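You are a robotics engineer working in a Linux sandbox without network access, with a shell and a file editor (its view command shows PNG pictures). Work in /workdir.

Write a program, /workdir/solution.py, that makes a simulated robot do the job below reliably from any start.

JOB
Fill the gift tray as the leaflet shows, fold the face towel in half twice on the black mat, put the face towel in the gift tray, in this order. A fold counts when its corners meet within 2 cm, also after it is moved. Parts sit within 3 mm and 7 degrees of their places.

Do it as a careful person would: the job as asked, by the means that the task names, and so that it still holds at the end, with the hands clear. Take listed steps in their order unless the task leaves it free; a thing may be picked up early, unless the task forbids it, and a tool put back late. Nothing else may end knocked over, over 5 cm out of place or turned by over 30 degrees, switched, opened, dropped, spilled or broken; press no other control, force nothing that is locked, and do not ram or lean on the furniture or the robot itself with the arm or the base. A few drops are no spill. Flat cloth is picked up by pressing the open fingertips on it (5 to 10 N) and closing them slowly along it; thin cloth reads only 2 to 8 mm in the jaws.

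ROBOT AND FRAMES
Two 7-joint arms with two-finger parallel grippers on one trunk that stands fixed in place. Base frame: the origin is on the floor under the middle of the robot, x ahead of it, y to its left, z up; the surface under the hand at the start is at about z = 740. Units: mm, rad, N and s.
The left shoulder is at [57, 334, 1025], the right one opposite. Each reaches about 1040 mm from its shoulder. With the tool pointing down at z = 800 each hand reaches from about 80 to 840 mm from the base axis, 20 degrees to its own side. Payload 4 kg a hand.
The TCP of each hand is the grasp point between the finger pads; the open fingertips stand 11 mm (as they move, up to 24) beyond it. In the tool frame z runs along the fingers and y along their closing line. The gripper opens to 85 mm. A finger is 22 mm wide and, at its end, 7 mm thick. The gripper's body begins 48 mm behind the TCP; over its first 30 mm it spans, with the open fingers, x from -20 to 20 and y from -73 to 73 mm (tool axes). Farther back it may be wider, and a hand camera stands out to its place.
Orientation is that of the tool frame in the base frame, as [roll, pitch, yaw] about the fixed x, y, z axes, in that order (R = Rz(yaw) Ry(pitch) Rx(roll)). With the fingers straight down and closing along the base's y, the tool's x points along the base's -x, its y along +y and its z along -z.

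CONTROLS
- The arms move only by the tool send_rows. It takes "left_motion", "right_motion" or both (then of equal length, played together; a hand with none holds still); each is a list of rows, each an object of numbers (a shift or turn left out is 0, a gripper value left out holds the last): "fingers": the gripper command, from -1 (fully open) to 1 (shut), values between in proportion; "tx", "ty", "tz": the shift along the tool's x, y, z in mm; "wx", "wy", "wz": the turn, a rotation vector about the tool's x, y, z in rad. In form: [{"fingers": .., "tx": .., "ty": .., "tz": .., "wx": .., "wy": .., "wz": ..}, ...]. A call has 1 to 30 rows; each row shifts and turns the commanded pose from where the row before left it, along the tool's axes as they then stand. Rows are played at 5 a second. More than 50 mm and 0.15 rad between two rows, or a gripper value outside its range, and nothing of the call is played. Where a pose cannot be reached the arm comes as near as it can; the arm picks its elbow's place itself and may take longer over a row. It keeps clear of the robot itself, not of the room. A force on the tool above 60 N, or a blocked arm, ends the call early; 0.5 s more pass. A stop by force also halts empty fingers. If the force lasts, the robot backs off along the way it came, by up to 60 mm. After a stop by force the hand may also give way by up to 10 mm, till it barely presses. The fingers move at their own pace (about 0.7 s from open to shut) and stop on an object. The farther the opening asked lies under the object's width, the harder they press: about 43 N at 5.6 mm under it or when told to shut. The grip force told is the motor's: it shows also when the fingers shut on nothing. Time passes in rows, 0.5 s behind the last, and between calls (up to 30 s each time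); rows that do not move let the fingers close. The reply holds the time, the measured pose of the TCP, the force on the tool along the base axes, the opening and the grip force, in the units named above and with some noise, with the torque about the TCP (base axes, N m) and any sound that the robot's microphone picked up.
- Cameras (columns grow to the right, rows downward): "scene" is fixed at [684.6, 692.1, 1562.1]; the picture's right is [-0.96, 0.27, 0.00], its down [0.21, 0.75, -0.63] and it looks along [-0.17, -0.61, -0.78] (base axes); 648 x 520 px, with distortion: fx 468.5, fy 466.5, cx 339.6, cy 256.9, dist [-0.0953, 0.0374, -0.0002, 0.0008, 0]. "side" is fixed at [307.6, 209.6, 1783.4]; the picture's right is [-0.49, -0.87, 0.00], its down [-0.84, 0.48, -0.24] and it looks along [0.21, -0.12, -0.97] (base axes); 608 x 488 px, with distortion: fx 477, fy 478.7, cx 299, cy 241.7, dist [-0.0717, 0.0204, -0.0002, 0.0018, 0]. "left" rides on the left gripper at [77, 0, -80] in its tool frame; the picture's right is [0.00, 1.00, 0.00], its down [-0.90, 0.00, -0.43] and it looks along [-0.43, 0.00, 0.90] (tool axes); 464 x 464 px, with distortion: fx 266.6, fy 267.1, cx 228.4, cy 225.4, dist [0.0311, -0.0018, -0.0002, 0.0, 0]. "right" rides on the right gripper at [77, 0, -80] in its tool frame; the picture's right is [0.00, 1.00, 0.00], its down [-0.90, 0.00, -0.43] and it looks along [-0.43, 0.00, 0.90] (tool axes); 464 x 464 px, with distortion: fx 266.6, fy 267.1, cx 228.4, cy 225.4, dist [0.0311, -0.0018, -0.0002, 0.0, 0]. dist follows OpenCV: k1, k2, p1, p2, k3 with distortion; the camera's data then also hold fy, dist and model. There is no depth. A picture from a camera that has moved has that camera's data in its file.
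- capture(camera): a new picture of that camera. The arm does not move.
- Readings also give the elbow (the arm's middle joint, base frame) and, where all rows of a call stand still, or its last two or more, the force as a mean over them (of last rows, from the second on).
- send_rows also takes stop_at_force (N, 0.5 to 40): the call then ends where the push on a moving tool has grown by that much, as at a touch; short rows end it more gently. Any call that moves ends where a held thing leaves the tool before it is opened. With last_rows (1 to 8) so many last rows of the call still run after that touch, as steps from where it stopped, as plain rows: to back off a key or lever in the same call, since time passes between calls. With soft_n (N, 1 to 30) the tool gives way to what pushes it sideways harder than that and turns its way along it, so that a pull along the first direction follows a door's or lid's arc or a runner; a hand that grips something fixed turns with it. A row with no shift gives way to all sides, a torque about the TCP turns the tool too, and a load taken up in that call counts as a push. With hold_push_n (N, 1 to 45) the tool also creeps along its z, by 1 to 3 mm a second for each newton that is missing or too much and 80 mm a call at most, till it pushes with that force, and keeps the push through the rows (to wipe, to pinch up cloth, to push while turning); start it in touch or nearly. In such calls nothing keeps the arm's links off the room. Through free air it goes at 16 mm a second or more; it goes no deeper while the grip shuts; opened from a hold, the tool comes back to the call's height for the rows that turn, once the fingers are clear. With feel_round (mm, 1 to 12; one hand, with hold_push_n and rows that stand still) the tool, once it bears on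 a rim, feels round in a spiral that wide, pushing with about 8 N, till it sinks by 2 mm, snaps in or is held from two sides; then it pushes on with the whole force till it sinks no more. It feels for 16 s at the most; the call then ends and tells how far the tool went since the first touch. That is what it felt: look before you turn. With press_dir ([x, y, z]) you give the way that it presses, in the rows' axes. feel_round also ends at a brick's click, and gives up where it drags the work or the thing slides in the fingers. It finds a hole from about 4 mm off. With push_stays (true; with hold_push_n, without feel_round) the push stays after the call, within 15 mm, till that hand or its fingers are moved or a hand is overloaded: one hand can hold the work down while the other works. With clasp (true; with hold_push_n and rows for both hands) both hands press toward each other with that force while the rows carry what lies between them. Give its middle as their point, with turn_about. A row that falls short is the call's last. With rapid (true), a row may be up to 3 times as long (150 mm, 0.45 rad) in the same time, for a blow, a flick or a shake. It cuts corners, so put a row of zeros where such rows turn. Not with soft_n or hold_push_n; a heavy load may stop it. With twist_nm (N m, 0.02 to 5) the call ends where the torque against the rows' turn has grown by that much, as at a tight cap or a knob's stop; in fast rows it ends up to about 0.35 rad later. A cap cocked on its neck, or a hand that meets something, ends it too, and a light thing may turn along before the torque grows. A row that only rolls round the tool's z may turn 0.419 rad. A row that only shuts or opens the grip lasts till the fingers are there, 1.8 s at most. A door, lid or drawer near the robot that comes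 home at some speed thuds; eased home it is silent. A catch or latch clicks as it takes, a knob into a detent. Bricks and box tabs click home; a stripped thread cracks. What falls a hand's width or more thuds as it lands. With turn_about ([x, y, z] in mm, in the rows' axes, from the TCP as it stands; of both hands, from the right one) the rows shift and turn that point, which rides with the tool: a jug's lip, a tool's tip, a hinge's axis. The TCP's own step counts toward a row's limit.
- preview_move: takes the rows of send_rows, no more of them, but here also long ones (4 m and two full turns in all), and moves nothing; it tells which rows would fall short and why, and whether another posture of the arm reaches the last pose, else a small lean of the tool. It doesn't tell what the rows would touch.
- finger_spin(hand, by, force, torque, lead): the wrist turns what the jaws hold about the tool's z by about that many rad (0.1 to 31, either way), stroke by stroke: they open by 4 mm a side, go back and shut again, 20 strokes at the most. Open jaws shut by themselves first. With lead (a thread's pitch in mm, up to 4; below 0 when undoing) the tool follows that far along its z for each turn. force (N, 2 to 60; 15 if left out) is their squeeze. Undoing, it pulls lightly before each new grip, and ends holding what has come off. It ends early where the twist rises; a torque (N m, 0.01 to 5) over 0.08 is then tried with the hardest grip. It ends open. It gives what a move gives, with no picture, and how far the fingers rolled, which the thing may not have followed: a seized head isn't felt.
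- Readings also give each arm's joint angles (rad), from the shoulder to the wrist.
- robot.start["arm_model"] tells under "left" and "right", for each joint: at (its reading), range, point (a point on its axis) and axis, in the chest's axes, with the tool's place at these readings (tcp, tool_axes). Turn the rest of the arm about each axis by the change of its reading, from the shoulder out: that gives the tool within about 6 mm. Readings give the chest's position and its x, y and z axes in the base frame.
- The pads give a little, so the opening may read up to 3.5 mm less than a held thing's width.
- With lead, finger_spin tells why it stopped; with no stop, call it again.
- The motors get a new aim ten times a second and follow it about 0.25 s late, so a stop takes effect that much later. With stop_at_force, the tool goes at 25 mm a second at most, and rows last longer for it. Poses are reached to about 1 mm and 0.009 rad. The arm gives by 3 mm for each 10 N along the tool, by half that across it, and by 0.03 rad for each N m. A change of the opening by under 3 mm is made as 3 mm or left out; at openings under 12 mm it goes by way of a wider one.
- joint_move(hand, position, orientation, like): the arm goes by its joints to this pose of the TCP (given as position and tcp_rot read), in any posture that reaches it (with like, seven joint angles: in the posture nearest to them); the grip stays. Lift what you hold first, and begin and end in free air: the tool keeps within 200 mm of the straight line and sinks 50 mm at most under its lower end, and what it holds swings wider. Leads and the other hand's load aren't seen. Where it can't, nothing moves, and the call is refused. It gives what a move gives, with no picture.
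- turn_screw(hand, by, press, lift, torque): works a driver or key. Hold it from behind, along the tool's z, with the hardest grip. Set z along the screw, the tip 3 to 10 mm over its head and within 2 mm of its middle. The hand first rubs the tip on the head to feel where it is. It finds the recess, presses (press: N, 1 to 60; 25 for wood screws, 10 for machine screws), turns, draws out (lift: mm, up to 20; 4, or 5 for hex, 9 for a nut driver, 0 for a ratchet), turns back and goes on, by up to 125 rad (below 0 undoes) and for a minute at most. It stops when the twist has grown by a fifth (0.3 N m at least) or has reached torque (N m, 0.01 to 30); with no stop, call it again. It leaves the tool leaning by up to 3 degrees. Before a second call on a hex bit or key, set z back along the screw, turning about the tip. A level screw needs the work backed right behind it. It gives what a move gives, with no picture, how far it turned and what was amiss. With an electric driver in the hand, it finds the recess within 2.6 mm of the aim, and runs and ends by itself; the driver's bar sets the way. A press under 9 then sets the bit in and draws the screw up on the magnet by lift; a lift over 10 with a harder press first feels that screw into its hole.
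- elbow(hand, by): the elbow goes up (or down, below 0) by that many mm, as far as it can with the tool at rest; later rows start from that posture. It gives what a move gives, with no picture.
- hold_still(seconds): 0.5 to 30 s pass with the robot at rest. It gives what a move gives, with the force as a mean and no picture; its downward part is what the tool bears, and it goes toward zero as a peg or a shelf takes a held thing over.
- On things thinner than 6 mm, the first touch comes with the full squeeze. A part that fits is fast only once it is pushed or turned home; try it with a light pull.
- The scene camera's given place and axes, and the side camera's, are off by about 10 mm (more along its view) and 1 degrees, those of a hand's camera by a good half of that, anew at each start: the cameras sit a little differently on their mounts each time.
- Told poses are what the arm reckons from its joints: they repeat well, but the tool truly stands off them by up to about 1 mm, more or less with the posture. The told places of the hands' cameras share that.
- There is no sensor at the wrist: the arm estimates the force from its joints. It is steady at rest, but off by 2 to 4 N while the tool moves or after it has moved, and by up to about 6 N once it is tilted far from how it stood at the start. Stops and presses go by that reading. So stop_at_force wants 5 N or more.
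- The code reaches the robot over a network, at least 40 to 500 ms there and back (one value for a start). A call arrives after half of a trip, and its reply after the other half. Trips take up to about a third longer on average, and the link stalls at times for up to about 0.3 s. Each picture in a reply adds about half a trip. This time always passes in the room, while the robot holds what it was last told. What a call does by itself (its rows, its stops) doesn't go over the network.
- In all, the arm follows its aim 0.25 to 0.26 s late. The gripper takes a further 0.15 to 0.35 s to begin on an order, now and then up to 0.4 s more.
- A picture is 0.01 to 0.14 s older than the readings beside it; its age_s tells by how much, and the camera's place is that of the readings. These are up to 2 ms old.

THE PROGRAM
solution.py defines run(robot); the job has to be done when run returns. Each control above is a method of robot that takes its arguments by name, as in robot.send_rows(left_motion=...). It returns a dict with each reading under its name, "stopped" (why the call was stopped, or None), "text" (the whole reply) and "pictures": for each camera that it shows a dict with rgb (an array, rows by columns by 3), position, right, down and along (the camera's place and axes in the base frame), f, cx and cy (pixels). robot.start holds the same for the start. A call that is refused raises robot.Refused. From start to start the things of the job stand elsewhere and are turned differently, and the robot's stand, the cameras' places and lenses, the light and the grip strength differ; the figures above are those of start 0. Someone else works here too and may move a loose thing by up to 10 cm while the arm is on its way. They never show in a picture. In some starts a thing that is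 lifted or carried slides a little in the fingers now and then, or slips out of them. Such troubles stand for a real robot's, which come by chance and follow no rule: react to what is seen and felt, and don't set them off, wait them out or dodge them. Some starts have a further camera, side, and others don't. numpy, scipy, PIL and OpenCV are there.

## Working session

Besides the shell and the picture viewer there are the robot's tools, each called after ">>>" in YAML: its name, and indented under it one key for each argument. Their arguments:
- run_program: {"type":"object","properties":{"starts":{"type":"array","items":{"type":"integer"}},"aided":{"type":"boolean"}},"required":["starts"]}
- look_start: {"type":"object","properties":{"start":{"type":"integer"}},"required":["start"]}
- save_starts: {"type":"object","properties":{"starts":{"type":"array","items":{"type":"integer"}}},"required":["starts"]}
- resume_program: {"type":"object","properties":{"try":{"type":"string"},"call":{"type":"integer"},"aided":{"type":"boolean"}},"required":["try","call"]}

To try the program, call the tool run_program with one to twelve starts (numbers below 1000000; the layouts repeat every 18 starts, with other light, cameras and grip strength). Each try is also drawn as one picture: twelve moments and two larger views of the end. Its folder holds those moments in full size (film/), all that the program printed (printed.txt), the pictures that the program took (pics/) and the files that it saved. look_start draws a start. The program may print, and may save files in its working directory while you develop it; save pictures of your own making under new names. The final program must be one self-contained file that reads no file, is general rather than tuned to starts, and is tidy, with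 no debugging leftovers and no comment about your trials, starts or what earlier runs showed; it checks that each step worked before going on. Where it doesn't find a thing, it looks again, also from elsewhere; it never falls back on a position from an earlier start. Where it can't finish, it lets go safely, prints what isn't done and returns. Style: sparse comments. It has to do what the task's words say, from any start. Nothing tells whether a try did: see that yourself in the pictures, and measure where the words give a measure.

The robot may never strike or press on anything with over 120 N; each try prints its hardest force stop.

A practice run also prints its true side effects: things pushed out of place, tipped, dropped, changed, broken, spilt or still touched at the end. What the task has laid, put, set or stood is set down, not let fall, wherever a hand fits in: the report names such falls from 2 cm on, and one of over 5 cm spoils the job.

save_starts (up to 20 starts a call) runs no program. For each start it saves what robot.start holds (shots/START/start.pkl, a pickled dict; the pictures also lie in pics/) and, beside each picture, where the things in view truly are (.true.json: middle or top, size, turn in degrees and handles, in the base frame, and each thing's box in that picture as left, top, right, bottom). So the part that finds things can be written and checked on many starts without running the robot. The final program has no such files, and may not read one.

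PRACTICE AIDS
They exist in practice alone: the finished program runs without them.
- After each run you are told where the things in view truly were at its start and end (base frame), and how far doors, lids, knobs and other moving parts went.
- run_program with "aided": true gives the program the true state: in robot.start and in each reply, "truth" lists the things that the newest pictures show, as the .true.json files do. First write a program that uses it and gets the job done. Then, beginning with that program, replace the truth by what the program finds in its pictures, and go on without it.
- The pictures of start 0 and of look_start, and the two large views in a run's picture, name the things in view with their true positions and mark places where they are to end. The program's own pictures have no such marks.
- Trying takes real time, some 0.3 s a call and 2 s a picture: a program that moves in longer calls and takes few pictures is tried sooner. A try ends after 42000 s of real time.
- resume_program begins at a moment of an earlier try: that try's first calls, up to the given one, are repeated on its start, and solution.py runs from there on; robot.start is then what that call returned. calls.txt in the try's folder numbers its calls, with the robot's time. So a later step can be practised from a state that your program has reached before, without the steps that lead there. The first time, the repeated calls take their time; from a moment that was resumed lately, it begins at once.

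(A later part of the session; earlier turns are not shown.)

```bash
cd /workdir && cat runs/043_start147/log.txt | cut -c1-200 | tail -90
```

```text
right_ft_force: [0.8, 1.0, -1.1]
right_torque: [-0.1, 0.14, -0.15]
right_grip_width: 44.5
right_grip_force: 0.1
right_joint angles: [-0.115, 0.171, -0.293, 1.632, 0.049, 1.342, 2.953]
right_elbow: [129.0, -344.0, 1439.8]
chest position: [-0.0, 0.1, 1024.9]
chest axes: [[1.0, 0.0, 0.0], [0.0, 1.0, 0.0], [0.0, 0.0, 1.0]]
 530.1 overview 51957.76 [[481, 41], [692, 25], [724, 443], [512, 459]] [<501,186 @9 f1.7>, <498,328 @-15 f3.5>, <689,24 @112 f13.3>] TRUE [[500,326,750],[717,446,755],[502,186,747],[677,32,770]] open
 531.8 overview 51267.84 [[479, 43], [688, 26], [723, 446], [515, 464]] [<502,185 @9 f1.9>, <498,327 @-14 f3.8>, <722,451 @-125 f5.8>, <683,25 @108 f13.7>] TRUE [[500,326,750],[717,446,755],[502,186,7
 531.8    side <722,451 @-125 f5.8> <502,185 @9 f1.9> 5.35 0.22
 535.3 corner left <722,451 @-125 f5.8> <723,453 @-125 f6.8> nearest B off [6. 7.] z 755.0
 543.1    pinch left [708.2 433.2 766.8] [-0.    0.01] 767.6 w 3.4 29.4 gap 16.7
 556.8 tail [569.48 178.74] 75.65 <570,176 @105 f1.3> TRUE [[426,431,743],[410,477,942],[440,304,747],[570,178,745]] open 0.41 top 955.0 sides [205,262,181,291]
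 561.1 corner right <570,176 @105 f1.3> <569,176 @106 f1.0> nearest D off [-1. -2.] z 745.0
 574.9    pinch right [565.9 200.6 767.7] [0.02 0.03] 767.8 w 4.6 28.3 gap 98.22
 582.2 diagonal 382.11 [ 0.4 -0.9  1.1] [-0.8  2.  -2.2] TRUE [[509,305,799],[486,444,983],[480,152,804],[478,40,988]] open 0.3 top 1001.0 sides [232,343,215,327]
 587.4 PRINT face towel: the right hand fell short of its aim
 603.0 JOINT MOVE t: 611.7
left_position: [641.0, 435.4, 914.5]
left_tcp_rot: [-3.138, 0.001, -0.986]
left_ft_force: [-1.0, 0.2, 0.7]
left_torque: [0.03, -0.03, 0.04]
left_grip_width: 43.3
left_grip_force: 0.1
left_joint angles: [-0.14, 0.768, 0.084, 1.138, -0.059, 1.236, 1.206]
left_elbow: [349.0, 375.9, 1327.1]
right_position: [430.2, -280.1, 1060.1]
right_tcp_rot: [3.14, 0.0, -3.14]
right_ft_force: [1.3, 1.3, -0.2]
right_torque: [-0.1, 0.16, -0.21]
right_grip_width: 44.5
right_grip_force: 0.1
right_joint angles: [-0.045, 0.169, -0.209, 1.632, 0.035, 1.344, 2.974]
right_elbow: [129.1, -339.0, 1440.2]
chest position: [-0.0, 0.1, 1024.9]
chest axes: [[1.0, 0.0, 0.0], [0.0, 1.0, 0.0], [0.0, 0.0, 1.0]]
 615.7 overview 51731.2 [[482, 7], [687, 17], [666, 445], [461, 435]] [<476,149 @19 f1.4>, <463,301 @-6 f2.9>, <668,448 @-126 f6.8>, <685,21 @119 f7.2>] TRUE [[465,301,751],[659,447,751],[477,150,747]
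 615.7    side <463,301 @-6 f2.9> <685,21 @119 f7.2> 6.96 0.96
 615.7    side <668,448 @-126 f6.8> <476,149 @19 f1.4> 4.77 0.25
 620.1 corner left <463,301 @-6 f2.9> <462,303 @-7 f1.9> nearest A off [-3.  2.] z 751.0
 629.3    pinch left [486.4 294.7 769. ] [0. 0.] 769.3 w 4.6 40.0 gap 125.67
 632.6 corner right <685,21 @119 f7.2> <674,19 @114 f7.3> nearest D off [ 13. -18.] z 784.0
 641.0    pinch right [662.6  46.3 793.9] [-0.01  0.  ] 794.8 w 2.3 28.2 gap 0.72
 647.5 edge 311.0 [-1.3  0.  -0.3] [-1.2  1.5 -0.7] TRUE [[625,424,1034],[623,456,806],[627,106,784],[627,95,1038]] open 0.11 top 1041.0 sides [230,351,254,329]
 666.0 overview 88520.96 [[399, 86], [664, 98], [648, 456], [384, 445]] [<632,455 @-128 f1.3>, <398,91 @45 f2.5>, <656,97 @135 f3.0>, <383,435 @-41 f3.2>] TRUE [[383,431,743],[633,457,744],[653,99,745
 666.0    flat? [<398,91 @45 f2.5>, <656,97 @135 f3.0>, <632,455 @-128 f1.3>, <383,435 @-41 f3.2>] [ 8.18  9.24 -0.22 -6.25] 1.01 [-8.45 12.53]
 669.3 corner left <632,455 @-128 f1.3> <632,457 @-127 f1.4> nearest B off [-1.  0.] z 744.0
 676.5    pinch left [621.1 435.8 766.8] [-0.  0.] 767.5 w 4.2 35.9 gap 14.3
 680.0 corner right <656,97 @135 f3.0> <654,100 @135 f1.7> nearest C off [-0. -0.] z 745.0
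 687.8    pinch right [638.8 119.4 768.5] [0.04 0.03] 768.6 w 4.2 40.0 gap 43.48
 689.4    skew -1.67
 694.8    creep [-0.36 23.4 ] [464.1 416.8] [483.8 100.3] TRUE [[406,443,745],[464,437,757],[488,82,756],[430,88,752]] open 0.52 top 771.0 sides [60,356,58,356]
 697.1    creep [0.   5.32] [464.6 417.1] [460.8  99.2] TRUE [[406,443,745],[465,437,758],[465,81,755],[419,91,752]] open 0.52 top 771.0 sides [61,356,47,352]
 699.4    creep [-0.47  2.81] [464.6 416.7] [454.8  98.7] TRUE [[407,443,745],[464,437,757],[459,80,756],[414,91,752]] open 0.51 top 771.0 sides [59,357,46,352]
 699.4 folding [464.6 416.7 781.3] [454.8  98.7 781. ]
 713.0 overview 45521.92 [[415, 77], [544, 80], [533, 452], [404, 448]] [<419,77 @50 f3.0>, <404,441 @-42 f3.1>, <542,82 @134 f3.5>, <528,454 @-127 f3.9>] TRUE [[405,442,743],[404,432,754],[422,82,760
 713.0 STRIP [129.19 371.42] 360.27 [123.53 123.3 ] 0.95 R (6 -8 9) L (-1 -10 11)
 716.1 STACK 2 [[418.1763526087407, 79.95027364167609], [[-0.02970418915183335, 0.9995587332152256], [0.9995587300988644, 0.02970429401837783]], 742.0, 1] est 10.82
 719.3 STACK 2 [[406.55874403943704, 440.66819151727935], [[0.02970418915183335, -0.9995587332152256], [0.9995587300988644, 0.02970429401837783]], 740.0, 1] est 11.05
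 733.3    pinch left [459.6 428.8 767.2] [ 0.  -0.1] 768.9 w 7.2 22.5 gap -1.16
 733.3    ends [418.18  79.95] [406.56 440.67] TRUE [[413,447,750],[409,431,777],[421,96,760],[415,103,751]] open 0.5 top 777.0 sides [32,336,13,344]
 737.5    lower corner [417.64  97.94] [412.34  92.01] TRUE [[417,251,863],[414,220,888],[421,98,760],[415,105,751]] open 0.29 top 891.0 sides [40,177,13,184]
 740.5    creep [2.89] [462.1 146.9] TRUE [[412,162,773],[412,130,799],[419,98,755],[415,105,750]] open 0.26 top 804.0 sides [41,55,9,62]
 740.5 folding [462.1 146.9 794. ]
 753.4 tray [556.11 -88.61 771.5    4.44  -0.     0.01] 0.69 err [ 1.1  0.4 -0.5] -0.7
 759.4 overview 23571.2 [[404, 96], [537, 96], [537, 280], [404, 280]] [<406,280 @-45 f1.0>, <537,102 @137 f1.5>, <408,95 @48 f2.1>, <537,278 @-137 f2.1>] TRUE [[407,109,762],[409,96,756],[419,98,751]
 759.4 PACKET [132.8 184. ] 182.4 [131.2 129.6] 0.96 [414 105 746] (5 -7 5) (-5 -9 10) (-7 4 16) MAX 16
 761.4 STACK 4 [[405.9012957962568, 96.97694228244902], [[-4.312265222515268e-06, 0.9999999999906969], [0.9999999999916735, 4.078976335468849e-06]], 742.0, 1] est 13.34
 770.9 STOP stopped in row 13 (right hand): the held thing left the tool; the commanded pose is now the measured one
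 778.6    pinch right [444.2 120.3 765.1] [0.   0.23] 773.4 w 14.8 27.1 gap 26.48
 778.6    pinched [420 124 750] (5 -2 6) (1 -13 14) (-8 -1 43) MAX 15
 780.8    lifted 12.2
 792.2 tray [556.32 -88.58 771.5    4.44  -0.     0.01] 0.78 err [ 1.3  0.4 -0.5] -0.7
 792.2    hanging 10.6 [ 588 -140 1013] (-2 2 8) (7 8 15) (-2 -2 48) MAX 13
 799.7    laid [ 0.06  1.09 12.38 -0.   -0.01 -0.04] 10.6 [626 -31 766] (-2 0 9) (7 5 16) (-7 -13 48) MAX 23
 801.8    pressed [596.7  -25.6  788.9   -3.5   -0.01  -0.04] 10.6 [-1.9  2.   6.9]
 814.6 tray [556.67 -86.47 771.5    4.44  -0.     0.01] 0.89 err [ 0.7  0.5 -0.5] -0.4
 816.5 overview 23272.96 [[476, -132], [608, -165], [652, 10], [519, 43]] [<525,42 @-63 f1.1>, <477,-132 @32 f1.3>, <649,10 @-149 f3.3>, <609,-165 @122 f3.6>] TRUE [[640,0,770],[643,9,760],[634,13,755
 816.5 PACKET [137.04 180.61] 177.58 [134.89 128.87] 0.94 [636   5 751] (4 -7 4) (-6 -6 9) (-5 4 19) MAX 14
 816.5    out of bay -17.84 [[98.0, -66.0], [94.0, 71.0], [-86.0, 66.0], [-83.0, -71.0]]
 830.4 STACK 4 [[647.1334683686161, 8.955747735451466], [[-0.24137740349661962, -0.9704313211563295], [-0.9704313131703037, 0.24137743560354882]], 746.5021135125984, 2] est 10.77
 834.9 tray [556.43 -86.45 771.5    4.44  -0.     0.01] 0.86 err [ 0.4  0.6 -0.5] -0.4
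 844.4 tray [555.67 -87.21 771.5    4.44  -0.     0.01] 0.85 err [-0.3 -0.2 -0.5] -0.4
 844.4    sits 0.71 0.38 err [-0.4 -0.5  0.5] tilt 1
 844.4    sits 0.64 0.0 err [-1.   0.2  0.4] tilt 1
 844.4    sits 0.61 0.18 err [-0.8 -0.5  0.4] tilt 1 dyaw -0.4
 844.4    sits 0.8 0.27 err [-1.   0.7  0.4] tilt 1
 844.4    sits 0.78 0.0 err [ 0.5  1.  -0.1] tilt 1
 844.4 PRINT Done.
```

```bash
cd /workdir && cat src/a_head.py src/d_hands.py src/e_room.py
```

```text
"""Fill the gift tray, fold the face towel twice on the mat and lay it in the tray.

Lengths are in mm and angles in rad, in the base frame unless a comment says otherwise.
"""
from contextlib import suppress
from copy import copy
from dataclasses import dataclass, replace
from itertools import permutations, product

import cv2
import numpy as np
from scipy.ndimage import gaussian_filter1d, maximum_filter1d
from scipy.optimize import least_squares
from scipy.spatial.transform import Rotation

PI = np.pi
SIDES = ("left", "right")
SIGN = {"left": 1, "right": -1}
OTHER = {"left": "right", "right": "left"}

TABLE_Z = 740.0
MAT_Z = 742.0
MAT_SIZE = (340.0, 430.0)
HIGH_Z = 1060.0     # a hand is clear of everything on the table
OVER_Z = 915.0      # a hand is clear of everything in the work area

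# Tray frame: origin in the middle of its top, x towards the pockets.
TRAY_SIZE = (305.5, 192.0)
TRAY_HEIGHT = 30.0
BAY_X, BAY_SIZE = -31.8, (230.0, 181.7)
BAY_DEPTH = 25.0
POCKET_X, POCKET_DEPTH = 117.8, 17.5


class Trouble(Exception):
    """A step that could not be done."""


class Slip(Trouble):
    """The held thing has left the fingers."""


class Unseen(Trouble):
    """A thing is not in the picture."""


SETBACKS = (Trouble, ValueError, cv2.error)     # a picture that makes no sense can also upset the sums


def insist(action, *arguments):
    for _ in range(2):
        with suppress(Trouble):
            return action(*arguments)
    return action(*arguments)


def likeliest(options):
    return max(options, key=lambda option: option[0])


def cheapest(options):
    return min(options, key=lambda option: option[0], default=(np.inf, None))


# ---------------------------------------------------------------- geometry

def unit(v):
    v = np.asarray(v, float)
    return v / (np.linalg.norm(v, axis=-1, keepdims=True) + 1e-12)


def norm(v):
    return np.linalg.norm(v, axis=-1)


def heading(angle):
    return np.stack([np.cos(angle), np.sin(angle)], -1)


def angle_of(v):
    return np.arctan2(v[..., 1], v[..., 0])


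def across(v):
    return np.stack([-v[..., 1], v[..., 0]], -1)


def wrap(angle, period=2 * PI):
    return (angle + period / 2) % period - period / 2


def pose(xy, z, yaw=0.0, tilt=(0.0, 0.0)):
    """Place, yaw about the vertical, then a tilt that swings the lower end towards `tilt`."""
    return np.array([xy[0], xy[1], z, yaw, tilt[0], tilt[1]], float)


def turn_of(q):
    return (Rotation.from_rotvec([q[5], -q[4], 0]) * Rotation.from_rotvec([0, 0, q[3]])).as_matrix()


def pose_of(place, turn, near_yaw=0.0):
    tilt = -unit(turn[:2, 2]) * np.arccos(np.clip(turn[2, 2], -1, 1))
    x_axis = Rotation.from_rotvec([-tilt[1], tilt[0], 0]).apply(turn[:, 0])
    return np.r_[place, near_yaw + wrap(angle_of(x_axis) - near_yaw), tilt]


def to_base(q, points):
    return np.asarray(points, float) @ turn_of(q).T + q[:3]


def to_local(q, points):
    return (np.asarray(points, float) - q[:3]) @ turn_of(q)


def carried(q, hand, new_hand):
    """The pose of a held thing after the hand has moved."""
    turn = turn_of(new_hand) @ turn_of(hand).T
    return pose_of(new_hand[:3] + turn @ (q[:3] - hand[:3]), turn @ turn_of(q))


def raised(q, by):
    return q + [0, 0, by, 0, 0, 0]


def shifted(q, xy):
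    return q + np.r_[xy, 0, 0, 0, 0]


def at_height(q, z):
    return raised(q, z - q[2])


def flat(xy, z=0.0):
    xy = np.asarray(xy, float)
    return np.concatenate([xy, np.broadcast_to(z, xy.shape[:-1])[..., None]], -1)


def rectangle(size, centre=(0, 0), step=6.0, inset=3.0):
    """Points along a rectangle's sides, with their outward normals."""
    points, normals = [], []
    for axis, side in product((0, 1), (1, -1)):
        half = size[1 - axis] / 2 - inset
        normal = np.eye(2)[axis] * side
        along = np.linspace(-half, half, max(3, int(2 * half / step)))
        points.append(centre + normal * size[axis] / 2 + np.outer(along, across(normal)))
        normals.append(np.tile(normal, (len(along), 1)))
    return np.vstack(points), np.vstack(normals)


def circle(diameter, centre=(0, 0), count=28):
    normals = heading(np.arange(count) * 2 * PI / count)
    return centre + normals * diameter / 2, normals


def diameter_of(points):
    return norm(points[:, None] - points).max()


def is_apart(xy, others):
    return all(norm(xy - other) > 18 for other in others)


def box_gap(q, size, xy):
    """Distance of points outside a level rectangle; below 0 inside."""
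    ahead = heading(q[3])
    offset = np.asarray(xy, float) - q[:2]
    over = np.abs(np.stack([offset @ ahead, offset @ across(ahead)], -1)) - np.divide(size, 2)
    return norm(np.maximum(over, 0)) + np.minimum(over.max(-1), 0)


# ---------------------------------------------------------------- hands

# A hand's pose has z pointing back along the tool, the jaws closing along y and the camera towards -x.
TOOL_AXES = np.diag([-1.0, 1.0, -1.0])
ROW_KEYS = ("tx", "ty", "tz", "wx", "wy", "wz")
WRIST_LENGTH, NEAREST, REACH = 309.5, 265.0, 724.0
WRIST_TURN = (0.1, 5.55)
ELBOW_UP = [0.0, 0.3, 0.0, 1.4, 0.0, 1.4, 2.7]
OPEN = 85.0


def shoulder(side):
    return np.array([60.0, 330.0 * SIGN[side], 1025.0])


def azimuth(side, place):
    return angle_of(np.asarray(place)[:2] - shoulder(side)[:2])


def stretch(side, q):
    return norm(to_base(q, (0, 0, WRIST_LENGTH)) - shoulder(side))


def is_handy(side, place):
    """Whether an arm can work at a place without crossing the other."""
    return SIGN[side] * place[1] > -230


def leaned(side, q):
    """The pose, leaned outwards or inwards as far as it takes to reach it."""
    q = np.array(q, float)
    while not NEAREST < stretch(side, q) < REACH and norm(q[4:]) < 1.1:
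        q[4:] += 0.01 * heading(azimuth(side, q)) * np.sign(stretch(side, q) - REACH + 1)
    return q


def wrist_yaws(side, place, yaw, period=2 * PI):
    """The yaws equal to this one that the wrist can take up at that place."""
    low, high = WRIST_TURN
    start = azimuth(side, place)
    return start + SIGN[side] * np.arange((SIGN[side] * (yaw - start) - low) % period + low, high, period)


def nearest_yaw(side, place, yaw):
    start = azimuth(side, place)
    return start + SIGN[side] * np.clip(SIGN[side] * (yaw - start), *WRIST_TURN)


def easy_yaw(side, place, yaw):
    """The yaw equal to this one that is nearest to the middle of the wrist's range."""
    middle = azimuth(side, place) + SIGN[side] * np.mean(WRIST_TURN)
    return middle + wrap(yaw - middle)


def tip_length(opening):
    """How far the fingertips stand beyond the TCP."""
    return np.sqrt(57.15 ** 2 - (opening / 2 - 5) ** 2) - 33.15


def gripper_points(opening):
    half, tip = opening / 2, tip_length(opening)
    slices = [(-tip, 11, half + 7), (15 - tip, 11, half + 10), (35 - tip, 12, half + 16), (30, 18, half / 2 + 44)]
    points = [(x * a, y * b, z) for z, x, outer in slices for y in (half, outer) for a in (-1, 0, 1) for b in (-1, 1)]
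    points += product((-11, 0, 11), (-half / 2, 0, half / 2), [-tip])
    points += product((-22, 22), (-70, -45, -20, 0, 20, 45, 70), (48, 75))
    points += product((-100, -77, -55), (-22, 0, 22), (58, 100))
    wrist = [flat(circle(width, count=12)[0], z) for width, z in ((100, 85), (110, 130), (170, 180))]
    return np.vstack([points, *wrist])


class Hands:
    def __init__(self, robot):
        self.robot, self.readings = robot, robot.start
        self.mount = {side: np.zeros(6) for side in SIDES}
        self.gain = {}
        self.cramped = set()    # the arms that could not follow a move

    def read(self, side, name):
        return np.array(self.readings[f"{side}_{name}"], float)

    def width(self, side):
        return float(self.read(side, "grip_width"))

    def holds(self, side):
        return self.width(side) > 1.5 and self.read(side, "grip_force") > 3

    def pose(self, side):
        place = self.read(side, "position")
        turn = Rotation.from_euler("xyz", self.read(side, "tcp_rot")).as_matrix() @ TOOL_AXES
        roll = 2.9 - self.read(side, "joint angles")[6]
        return pose_of(place, turn, azimuth(side, place) + SIGN[side] * roll)

    def rows(self, side, path, widths):
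        rows = []
        for before, after in zip([self.pose(side)] + path, path):
            axes = turn_of(before) @ TOOL_AXES
            turn = Rotation.from_matrix(axes.T @ turn_of(after) @ TOOL_AXES).as_rotvec()
            rows.append(dict(zip(ROW_KEYS, np.r_[(after[:3] - before[:3]) @ axes, turn].tolist())))
        if widths is not None:
            for row, width in zip(rows, np.broadcast_to(widths, len(rows))):
                row["fingers"] = float(np.clip(1 - 2 * width / OPEN, -1, 1))
        return rows

    def play(self, paths, widths=None, slack=15.0, **options):
        """Follow lists of poses together. True if a touch ended the move."""
        count = max(map(len, paths.values()))
        rows = {side: self.rows(side, path, (widths or {}).get(side)) for side, path in paths.items()}
        for first in range(0, count, 30):
            motions = {f"{side}_motion": rows[side][first:first + 30] for side in paths}
            try:
                self.readings = self.robot.send_rows(**motions, **options)
            except self.robot.Refused as refusal:
                raise Trouble(refusal) from None
            log_call(self, paths, min(first + 30, count) - 1, options)  #D
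            stopped = self.readings["stopped"]
            if stopped and "left the tool" in stopped:
                raise Slip("it slipped out of the fingers")
            if stopped and "stop_at_force" in options:
                return True
            if stopped and "feel_round" not in options:
                raise Trouble(stopped)
            for side, path in paths.items():
                miss = norm(self.pose(side)[:3] - path[min(first + 30, count) - 1][:3])
                if miss > slack and "hold_push_n" not in options:
                    self.cramped.add(side)
                    raise Trouble(f"the {side} hand fell short of its aim")
        return False

    def paths(self, goals, step):
        """Straight lines through each hand's poses, which the hands pass at the same times."""
        paths = {side: [self.pose(side)] for side in goals}
        stops = {side: np.reshape(goals[side], (-1, 6)) for side in goals}
        for leg in range(max(map(len, stops.values()))):
            gaps = {side: leaned(side, stops[side][:leg + 1][-1]) - paths[side][-1] for side in stops}
            count = 1 + int(np.max([(norm(gap[:3]) / step, (abs(gap[3]) + norm(gap[4:])) / 0.135)
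                                    for gap in gaps.values()]))
            for side, gap in gaps.items():
                paths[side] += list(paths[side][-1] + np.outer(np.arange(1, count + 1) / count, gap))
        return {side: path[1:] + path[-1:] for side, path in paths.items()}

    def can_follow(self, side, stops):
        path = self.paths({side: stops}, 100)[side]
        rows = self.rows(side, path[::-(len(path) // 30 + 1)][::-1], None)
        try:
            log("   preview", self.robot.preview_move(**{f"{side}_motion": rows})["text"][:200])  #D
            return "would fall short" not in self.robot.preview_move(**{f"{side}_motion": rows})["text"]
        except self.robot.Refused:
            return False

    def move(self, goals, widths=None, step=42.0, **options):
        return self.play(self.paths(goals, step), widths, **options)

    def travel(self, goals, height, widths=None, slack=15.0):
        """Go to each hand's goal, no lower than `height` on the way across."""
        here = {side: self.pose(side) for side in goals}
        legs = [{side: at_height(q, max(q[2], height)) for side, q in ends.items()} for ends in (here, goals)] + [goals]
        if all(q[2] > height - 2 for q in goals.values()):
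            del legs[1]
        if all(q[2] > height - 2 for q in here.values()):
            del legs[0]
        self.move({side: [leg[side] for leg in legs] for side in goals}, widths, slack=slack)

    def settle(self, side, goal):
        for _ in range(3):
            miss = goal - self.pose(side)
            if norm(miss[:2]) < 0.4 and abs(miss[2]) < 1.5 and norm(miss[3:]) < 0.008:
                break
            self.move({side: goal - 0.35 * np.clip(miss, -1, 1) * [1, 1, 1, 0, 0, 0]}, step=15)

    def grip(self, widths, count=1, **options):
        ramps = {side: np.linspace(self.width(side), width, count + 1)[1:] for side, width in widths.items()}
        self.play({side: [self.pose(side)] * count for side in widths}, ramps, **options)

    def let_go(self):
        """Lower what is still held until it bears on something, open the fingers and lift the hands."""
        for side in SIDES:
            if self.holds(side):
                with suppress(Trouble):
                    self.move({side: at_height(self.pose(side), TABLE_Z + 20)}, step=5, stop_at_force=6)
                with suppress(Trouble):
                    self.grip({side: self.width(side) + 25}, 2)
            self.lift(side)

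    def lift(self, side):
        """Take a hand up clear of the work, and a cramped arm back into its usual posture."""
        if self.pose(side)[2] < OVER_Z - 5:
            with suppress(Trouble):
                insist(self.move, {side: at_height(self.pose(side), OVER_Z)}, None, 25)
        if self.read(side, "joint angles")[5] < 0:      # the wrist is bent the wrong way
            self.cramped.add(side)
        for x in (430, 520, 350):
            if side in self.cramped:
                with suppress(self.robot.Refused):
                    self.readings = self.robot.joint_move(hand=side, position=[x, 280 * SIGN[side], HIGH_Z],
                                                          orientation=[PI, 0, PI], like=ELBOW_UP)
                    log("JOINT MOVE", self.readings["text"])  #D
                    self.cramped.remove(side)

    def look(self, side):
        reply = self.robot.capture(camera=side)
        log_capture(self, side, reply)  #D
        taken = reply["pictures"][side], self.mount[side], self.width(side)
        if side not in self.gain:
            self.gain[side] = white_balance(View(*taken))
        return View(*taken, self.gain[side])


# ---------------------------------------------------------------- the table

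# The work area, from the middle of the mat. The leaflet leans back behind it.
AREA_FRONT, AREA_BACK, AREA_LEFT, AREA_RIGHT = -230.0, 205.0, 375.0, -520.0
LEAFLET_LEFT = 220.0
TOWEL_TINT = (39, 80, 0.22, 0.25)


class Table:
    """What is known of the things on the table, and the looking that keeps it up to date."""

    def __init__(self, hands):
        self.hands = hands
        self.mat = self.tray = None
        self.places = {}
        self.filled = []
        self.cloth = np.zeros((0, 2))

    # -- room

    def pocket(self, part):
        """The pose of a part in its pocket."""
        return np.r_[to_base(self.tray, (POCKET_X, part.pocket_y, -POCKET_DEPTH)), self.tray[3:]]

    def floor_at(self, xy):
        local = to_local(self.tray, flat(xy, self.tray[2]))[..., :2]
        in_bay = box_gap(pose((BAY_X, 0), 0), BAY_SIZE, local) < 0
        return np.where(box_gap(self.tray, TRAY_SIZE, xy) < 0, self.tray[2] - BAY_DEPTH * in_bay,
                        np.where(box_gap(self.mat, MAT_SIZE, xy) < 0, MAT_Z, TABLE_Z))[()]

    def border_gap(self, points, thing=None):
        """Distance of points from what stands round the work area, which widens to take in a thing."""
        x, y, z = np.moveaxis(points - np.r_[self.mat[:2], TABLE_Z], -1, 0)
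        back, left, beside = AREA_BACK, AREA_LEFT, LEAFLET_LEFT
        if thing is not None:
            tx, ty = thing[:2] - self.mat[:2]
            left = max(left, ty + 45)
            if tx > back + 50 and ty > 100:
                beside = min(beside, ty - 30)
            elif ty < beside:
                back = max(back, tx + 25)
        leaflet = np.maximum.reduce([0.9 * (back + 0.48 * z - x), y - beside, z - 275])
        return np.minimum.reduce([leaflet, np.maximum(left - y, z - 160), np.maximum(y - AREA_RIGHT, z - 90)])

    def in_area(self, xy):
        x, y = xy - self.mat[:2]
        return AREA_FRONT - 10 < x < 430 and AREA_RIGHT + 20 < y < 470

    def tray_gap(self, points):
        local = to_local(self.tray, points)
        return np.maximum.reduce([box_gap(np.zeros(6), TRAY_SIZE, local[:, :2]), local[:, 2],
                                  -box_gap(pose((BAY_X, 0), 0), BAY_SIZE, local[:, :2])])

    def gap(self, points, part=None, leeway=0.0):
        """Distance of points from everything but the table and that part."""
        gaps = [self.border_gap(points, self.places.get(part)) + leeway, self.tray_gap(points)]
        gaps += [other.gap(q, points) for other, q in self.places.items() if other is not part]
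        if len(self.cloth):
            beside = norm(points[:, None, :2] - self.cloth).min(1)
            gaps.append(np.maximum(beside + 4, points[:, 2] - TABLE_Z - 45))
        return np.min(gaps, 0)

    # -- looking

    def outlook(self, side, xy, z=HIGH_Z, yaw=0.0, back=0.0):
        """A pose to look from, lifted until the hand is clear of what stands round the work area."""
        yaw = nearest_yaw(side, xy, yaw)
        place = np.asarray(xy) - back * heading(yaw)
        q = pose(place, z, nearest_yaw(side, place, yaw))
        while q[2] < HIGH_Z and self.border_gap(to_base(leaned(side, q), gripper_points(OPEN))).min() < 12:
            q = raised(q, 20)
        return q

    def look_from(self, goals, height=OVER_Z):
        self.hands.travel(goals, height, {side: OPEN for side in goals if not self.hands.holds(side)}, 80)
        return {side: self.hands.look(side) for side in goals}

    def make_room(self, side, *places):
        """Take the other hand away from where this one is to work."""
        other = OTHER[side]
        least = max(SIGN[other] * place[1] for place in places) + 330
        if SIGN[other] * self.hands.pose(other)[1] < least - 20:
            xy = (min(self.mat[0] - 70, 450), SIGN[other] * max(least, 200))
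            self.hands.travel({other: self.outlook(other, xy)}, OVER_Z)

    def survey(self):
        """Find the mat and the tray, and by their edges how the cameras sit on the hands."""
        views = {side: [] for side in SIDES}
        for x, y in ((430, 215), (520, 170), (330, 280), (500, 330)):
            goals = {side: self.outlook(side, (x, y * SIGN[side]), 1130) for side in SIDES}
            for side, view in self.look_from(goals, HIGH_Z).items():
                views[side].append(view)
            self.mat = find_mat(views["left"] + views["right"])
            self.tray = find_tray(views["right"][-1:], self.filled)
            if self.mat is not None and self.tray is not None and self.calibrate(views["right"][-1]):
                return
        raise Trouble("the mat or the tray is not to be seen")

    def calibrate(self, overview):
        views = {"left": [], "right": [overview]}
        for offset, left_yaw, along, roll, z in (((-60, 230), 0, 20, 0.1, 990), ((60, 200), PI / 2, 80, 1.6, 930),
                                                 ((0, 200), PI, 20, 3.1, 990), ((150, 230), 0.6, 80, 4.6, 930)):
            xy = to_base(self.tray, (along, 0, 0))[:2]
            goals = {"left": self.outlook("left", self.mat[:2] + offset, HIGH_Z, left_yaw),
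                     "right": self.outlook("right", xy, z, azimuth("right", xy) - roll)}
            for side, view in self.look_from(goals).items():
                views[side].append(view)
        mount_spread = (6, 6, 9, 0.012, 0.012, 0.012)
        self.mat, mat_share = fit_outline(views["left"], mat_outline, self.mat, (10, 10, 0.1, 0.05, 1e-4, 1e-4),
                                          (18, 10, 6, 4, 2, 2), mount_spread)
        self.tray[2:] = tray_top(self.mat, self.tray), self.tray[3], 0, 0
        for outline, reaches in ((tray_contour, (28, 16, 8, 4)), (tray_outline(self.filled), (4, 3, 2, 2))):
            self.tray, share = fit_outline(views["right"], outline, self.tray, (10, 10, 0.05, 0.05, 0.007, 0.007),
                                           reaches, mount_spread)
        log("calibrated", self.mat, self.tray, mat_share, share, *self.hands.mount.values())  #D
        if mat_share < 0.6 or share < 0.75:
            self.hands.mount["left"][:] = self.hands.mount["right"][:] = 0
            return False
        self.spot_parts(views["left"])
        return True

    def follow_tray(self, views, hidden=(), least_share=0.62):
        """Bring the tray's pose up to date. False if the views do not show the tray."""
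        def fit(start, reaches, tilt=2e-4, outline=tray_outline(self.filled)):
            parts = [part.hull(carried(self.pocket(part), self.tray, start)) for part in self.filled]
            return fit_outline([view.without([*parts, *hidden]) for view in views], outline, start,
                               (3, 3, 0.02, 0.02, tilt, tilt), reaches)

        rough = fit(self.tray, (14, 8, 4), outline=tray_contour)[0]
        tray, share = max((fit(start, (3, 2, 2)) for start in (self.tray, rough)), key=lambda item: item[1])
        if share < least_share and (found := find_tray(views, self.filled)) is not None:
            tray, share = fit(at_height(found, tray_top(self.mat, found)), (4, 2, 2), 0.005)
        log("tray", tray, share, tray_error(tray))  #D
        if share < least_share:
            return False
        self.tray = tray
        self.places.update({part: self.pocket(part) for part in self.filled})
        return True

    def find_tray_again(self):
        for shift in ((0, 0), (-60, 80), (60, -80)):
            goal = self.outlook("right", self.tray[:2] + shift, 1100, back=40)
            self.make_room("right", goal)
            if self.follow_tray([self.look_from({"right": goal})["right"]]):
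                return
        raise Trouble("the tray is not to be seen")

    def refresh(self):
        """Look over the whole work area again."""
        goals = {"left": self.outlook("left", self.mat[:2] + (-70, 190), 1080),
                 "right": self.outlook("right", (self.tray[0] - 50, min(self.tray[1], self.mat[1] - 230)))}
        views = list(self.look_from(goals).values())
        if not self.follow_tray(views[1:]):
            self.find_tray_again()
        grid = Grid(self.mat[:2] - 330, self.mat[:2] + 330, 6)
        yellow, _ = grid.plan(views, lambda view: view.tint(*TOWEL_TINT), TABLE_Z + 10)
        mask = cv2.morphologyEx((yellow > 0.4).astype(np.uint8), cv2.MORPH_OPEN, np.ones((3, 3)))
        mask[box_gap(self.tray, TRAY_SIZE, grid.xy) < 15] = 0
        self.cloth = grid.xy[::2, ::2][mask[::2, ::2] > 0]
        return views

    # -- parts

    def last_seen(self, part):
        return part.middle(self.places[part])[:2] if part in self.places else None

    def sightings(self, views, part, tilts, known, tried=()):
        """(score, pose) of what looks like the part, the likeliest first; the leaflet's pictures count for less."""
        seeds = [known] * (known is not None) + [xy for xy in blob_places(views, part) if self.in_area(xy)]
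        found = []
        for xy in [xy for xy in seeds if is_apart(xy, tried)][:20]:
            score, q = likeliest(best_shift(views, part, part.resting(stance, xy, self.floor_at(xy)), 15, 3)
                                 for stance in part.stances(tilts))
            xy = part.middle(q)[:2]
            if score > 0.1 and is_apart(xy, tried):
                moved = 0 if known is None else min(norm(xy - known), 180)
                at_leaflet = xy[0] > self.mat[0] + AREA_BACK + 15 and xy[1] < self.mat[1] + 100
                found.append(((score + fit_part(views, part, q)[1]) / 2 - moved / 1500 - 0.2 * at_leaflet, q))
        return sorted(found, key=lambda item: -item[0])

    def spot_parts(self, views):
        """Note where the loose parts stand."""
        for part in PARTS:
            if part not in self.filled and is_upright(self.places.get(part, np.zeros(6))):
                for score, q in self.sightings(views, part, [0], self.last_seen(part))[:1]:
                    log("spot", part.name, score, q, error(part, q))  #D
                    if score > 0.35:
                        self.places[part] = q

    def views_round(self, side, xy, yaws, z=OVER_Z):
        goals = [self.outlook(side, xy, z, yaw, back=55) for yaw in yaws]
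        self.make_room(side, *goals)
        return [self.look_from({side: goal})[side] for goal in goals]

    def stance_in(self, views, part, xy):
        """(score, pose) of a part near xy that may stand, lie or lean, also on top of something."""
        floor = self.floor_at(xy)
        tries = [best_shift(views, part, part.resting(stance, xy, floor + lift), 24, 4)
                 for stance in part.stances((0, 0.6, 1.1, PI / 2, 2.0, PI)) for lift in (0, 14, 30)]
        tries.sort(key=lambda item: -item[0])
        kept = []
        for _, q in tries:
            if len(kept) < 7 and all(norm(turn_of(q)[:, 2] - turn_of(other)[:, 2]) > 0.6 or
                                     (part.box and abs(wrap(q[3] - other[3], PI)) > 0.5) for other in kept):
                kept.append(q)
        fits = []
        for q in kept:
            slides = [0] if is_upright(q) else range(-21, 22, 7)
            along = [q + np.r_[turn_of(q)[:, 2] * slide, 0, 0, 0] for slide in slides]
            q = max(along, key=lambda q: fit_part(views, part, q, (3, 3, 3, 0.15, 0.15, 0.15))[1])
            fits.append(rated_fit(views, part, q))
        for score, q in sorted(fits, key=lambda fit: -fit[0])[:2]:
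            for _ in range(3):
                if score > 0.25 and likeliest(fits)[0] < 0.6:
                    score, q = likeliest([(score, q)] + [rated_fit(views, part, near) for near in nudges(part, q)])
                    fits.append((score, q))
        log("   stances", *[f"{s:.2f}/{np.rad2deg(norm(q[4:])):.0f}@{np.rad2deg(angle_of(-q[4:])):.0f}" for s, q in fits])  #D
        return likeliest(fits)

    def sits(self, part, views):
        """Whether the views show the part down in its pocket."""
        q = self.pocket(part)
        sunk, proud = (fit_part(views, part, raised(q, lift), (1, 1, 1, 0.01, 0.01, 0.01), True)[1]
                       for lift in (0, POCKET_DEPTH))
        log("   sits", sunk, proud, error(part, q))  #D
        return sunk > max(proud, 0.35)

    def check_pockets(self):
        """Strike off the parts that are no longer seen to sit in their pockets."""
        self.find_tray_again()
        row = to_base(self.tray, (POCKET_X, 0, 0))[:2]
        views = self.views_round("right", row, wrist_yaws("right", row, self.tray[3], PI), 940)
        self.follow_tray(views)
        for part in [part for part in self.filled if not self.sits(part, views)]:
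            if not (self.examine(part, self.pocket(part)[:2]) and self.is_seated(part)):
                self.filled.remove(part)

    def is_seated(self, part):
        miss = self.places[part][:3] - self.pocket(part)[:3]
        return is_upright(self.places[part]) and norm(miss[:2]) < 4 and abs(miss[2]) < 6

    def examine(self, part, xy):
        """Look at a place from three sides. True if the part is there; its pose is then noted."""
        side = cheapest((abs(norm(xy - shoulder(side)[:2]) - 500), side) for side in SIDES if is_handy(side, xy))[1]
        at_pocket = norm(xy - self.pocket(part)[:2]) < 20
        side = "right" if at_pocket else side
        views = self.views_round(side, xy, azimuth(side, xy) + SIGN[side] * np.array([0.3, 2.1, 4.0]))
        if at_pocket and self.follow_tray(views) and self.sits(part, views):
            self.places[part] = self.pocket(part)
            return True
        near = [part.middle(q)[:2] for _, q in self.sightings(views, part, (0, PI / 2, PI), xy)]
        score, q = self.stance_in(views, part, next((seen for seen in near if norm(seen - xy) < 90), xy))
        log("examine", part.name, xy, score, q, error(part, q))  #D
        xy = part.middle(q)[:2]
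        if score < 0.47 or not self.in_area(xy):
            return False
        if part.label:
            top = turn_of(self.places.get(part, np.zeros(6)))[:, 2]
            log("   twins", [f"{label_score(views, part, twin):.3f}/{np.rad2deg(norm(twin[4:])):.0f}" for twin in part.twins(q)])  #D
            q = max(part.twins(q), key=lambda twin: label_score(views, part, twin) + 0.03 * top @ turn_of(twin)[:, 2])
        standing = is_upright(q) and abs(q[2] - self.floor_at(xy)) < 5
        self.places[part] = pose(xy, self.floor_at(xy), q[3]) if standing else q
        return True

    def search(self, part):
        """Find a part that may have been moved or have fallen over, looking from more and more places."""
        views, tried = self.refresh(), [self.pocket(other)[:2] for other in self.filled]
        known = self.last_seen(part)
        for look in range(10):
            if look:
                offset = np.array([(80, -60)[look % 2], (320, 220, 170)[look % 3]])
                goals = {side: self.outlook(side, self.mat[:2] + offset * (1, SIGN[side]), 1020 if look < 3 else 940,
                                            SIGN[side] * (look * 1.75 % 5.5)) for side in SIDES}
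                views = views[-2:] + list(self.look_from(goals).values())
            for score, q in self.sightings(views, part, (0, PI / 2, PI), known, tried)[:3]:
                xy = part.middle(q)[:2]
                log("  sighting", score, xy, error(part, q))  #D
                if score > (0.15 if look > 1 else 0.3) and is_apart(xy, tried):
                    tried.append(xy)
                    if self.examine(part, xy):
                        return
        raise Unseen("it is not to be seen")
```

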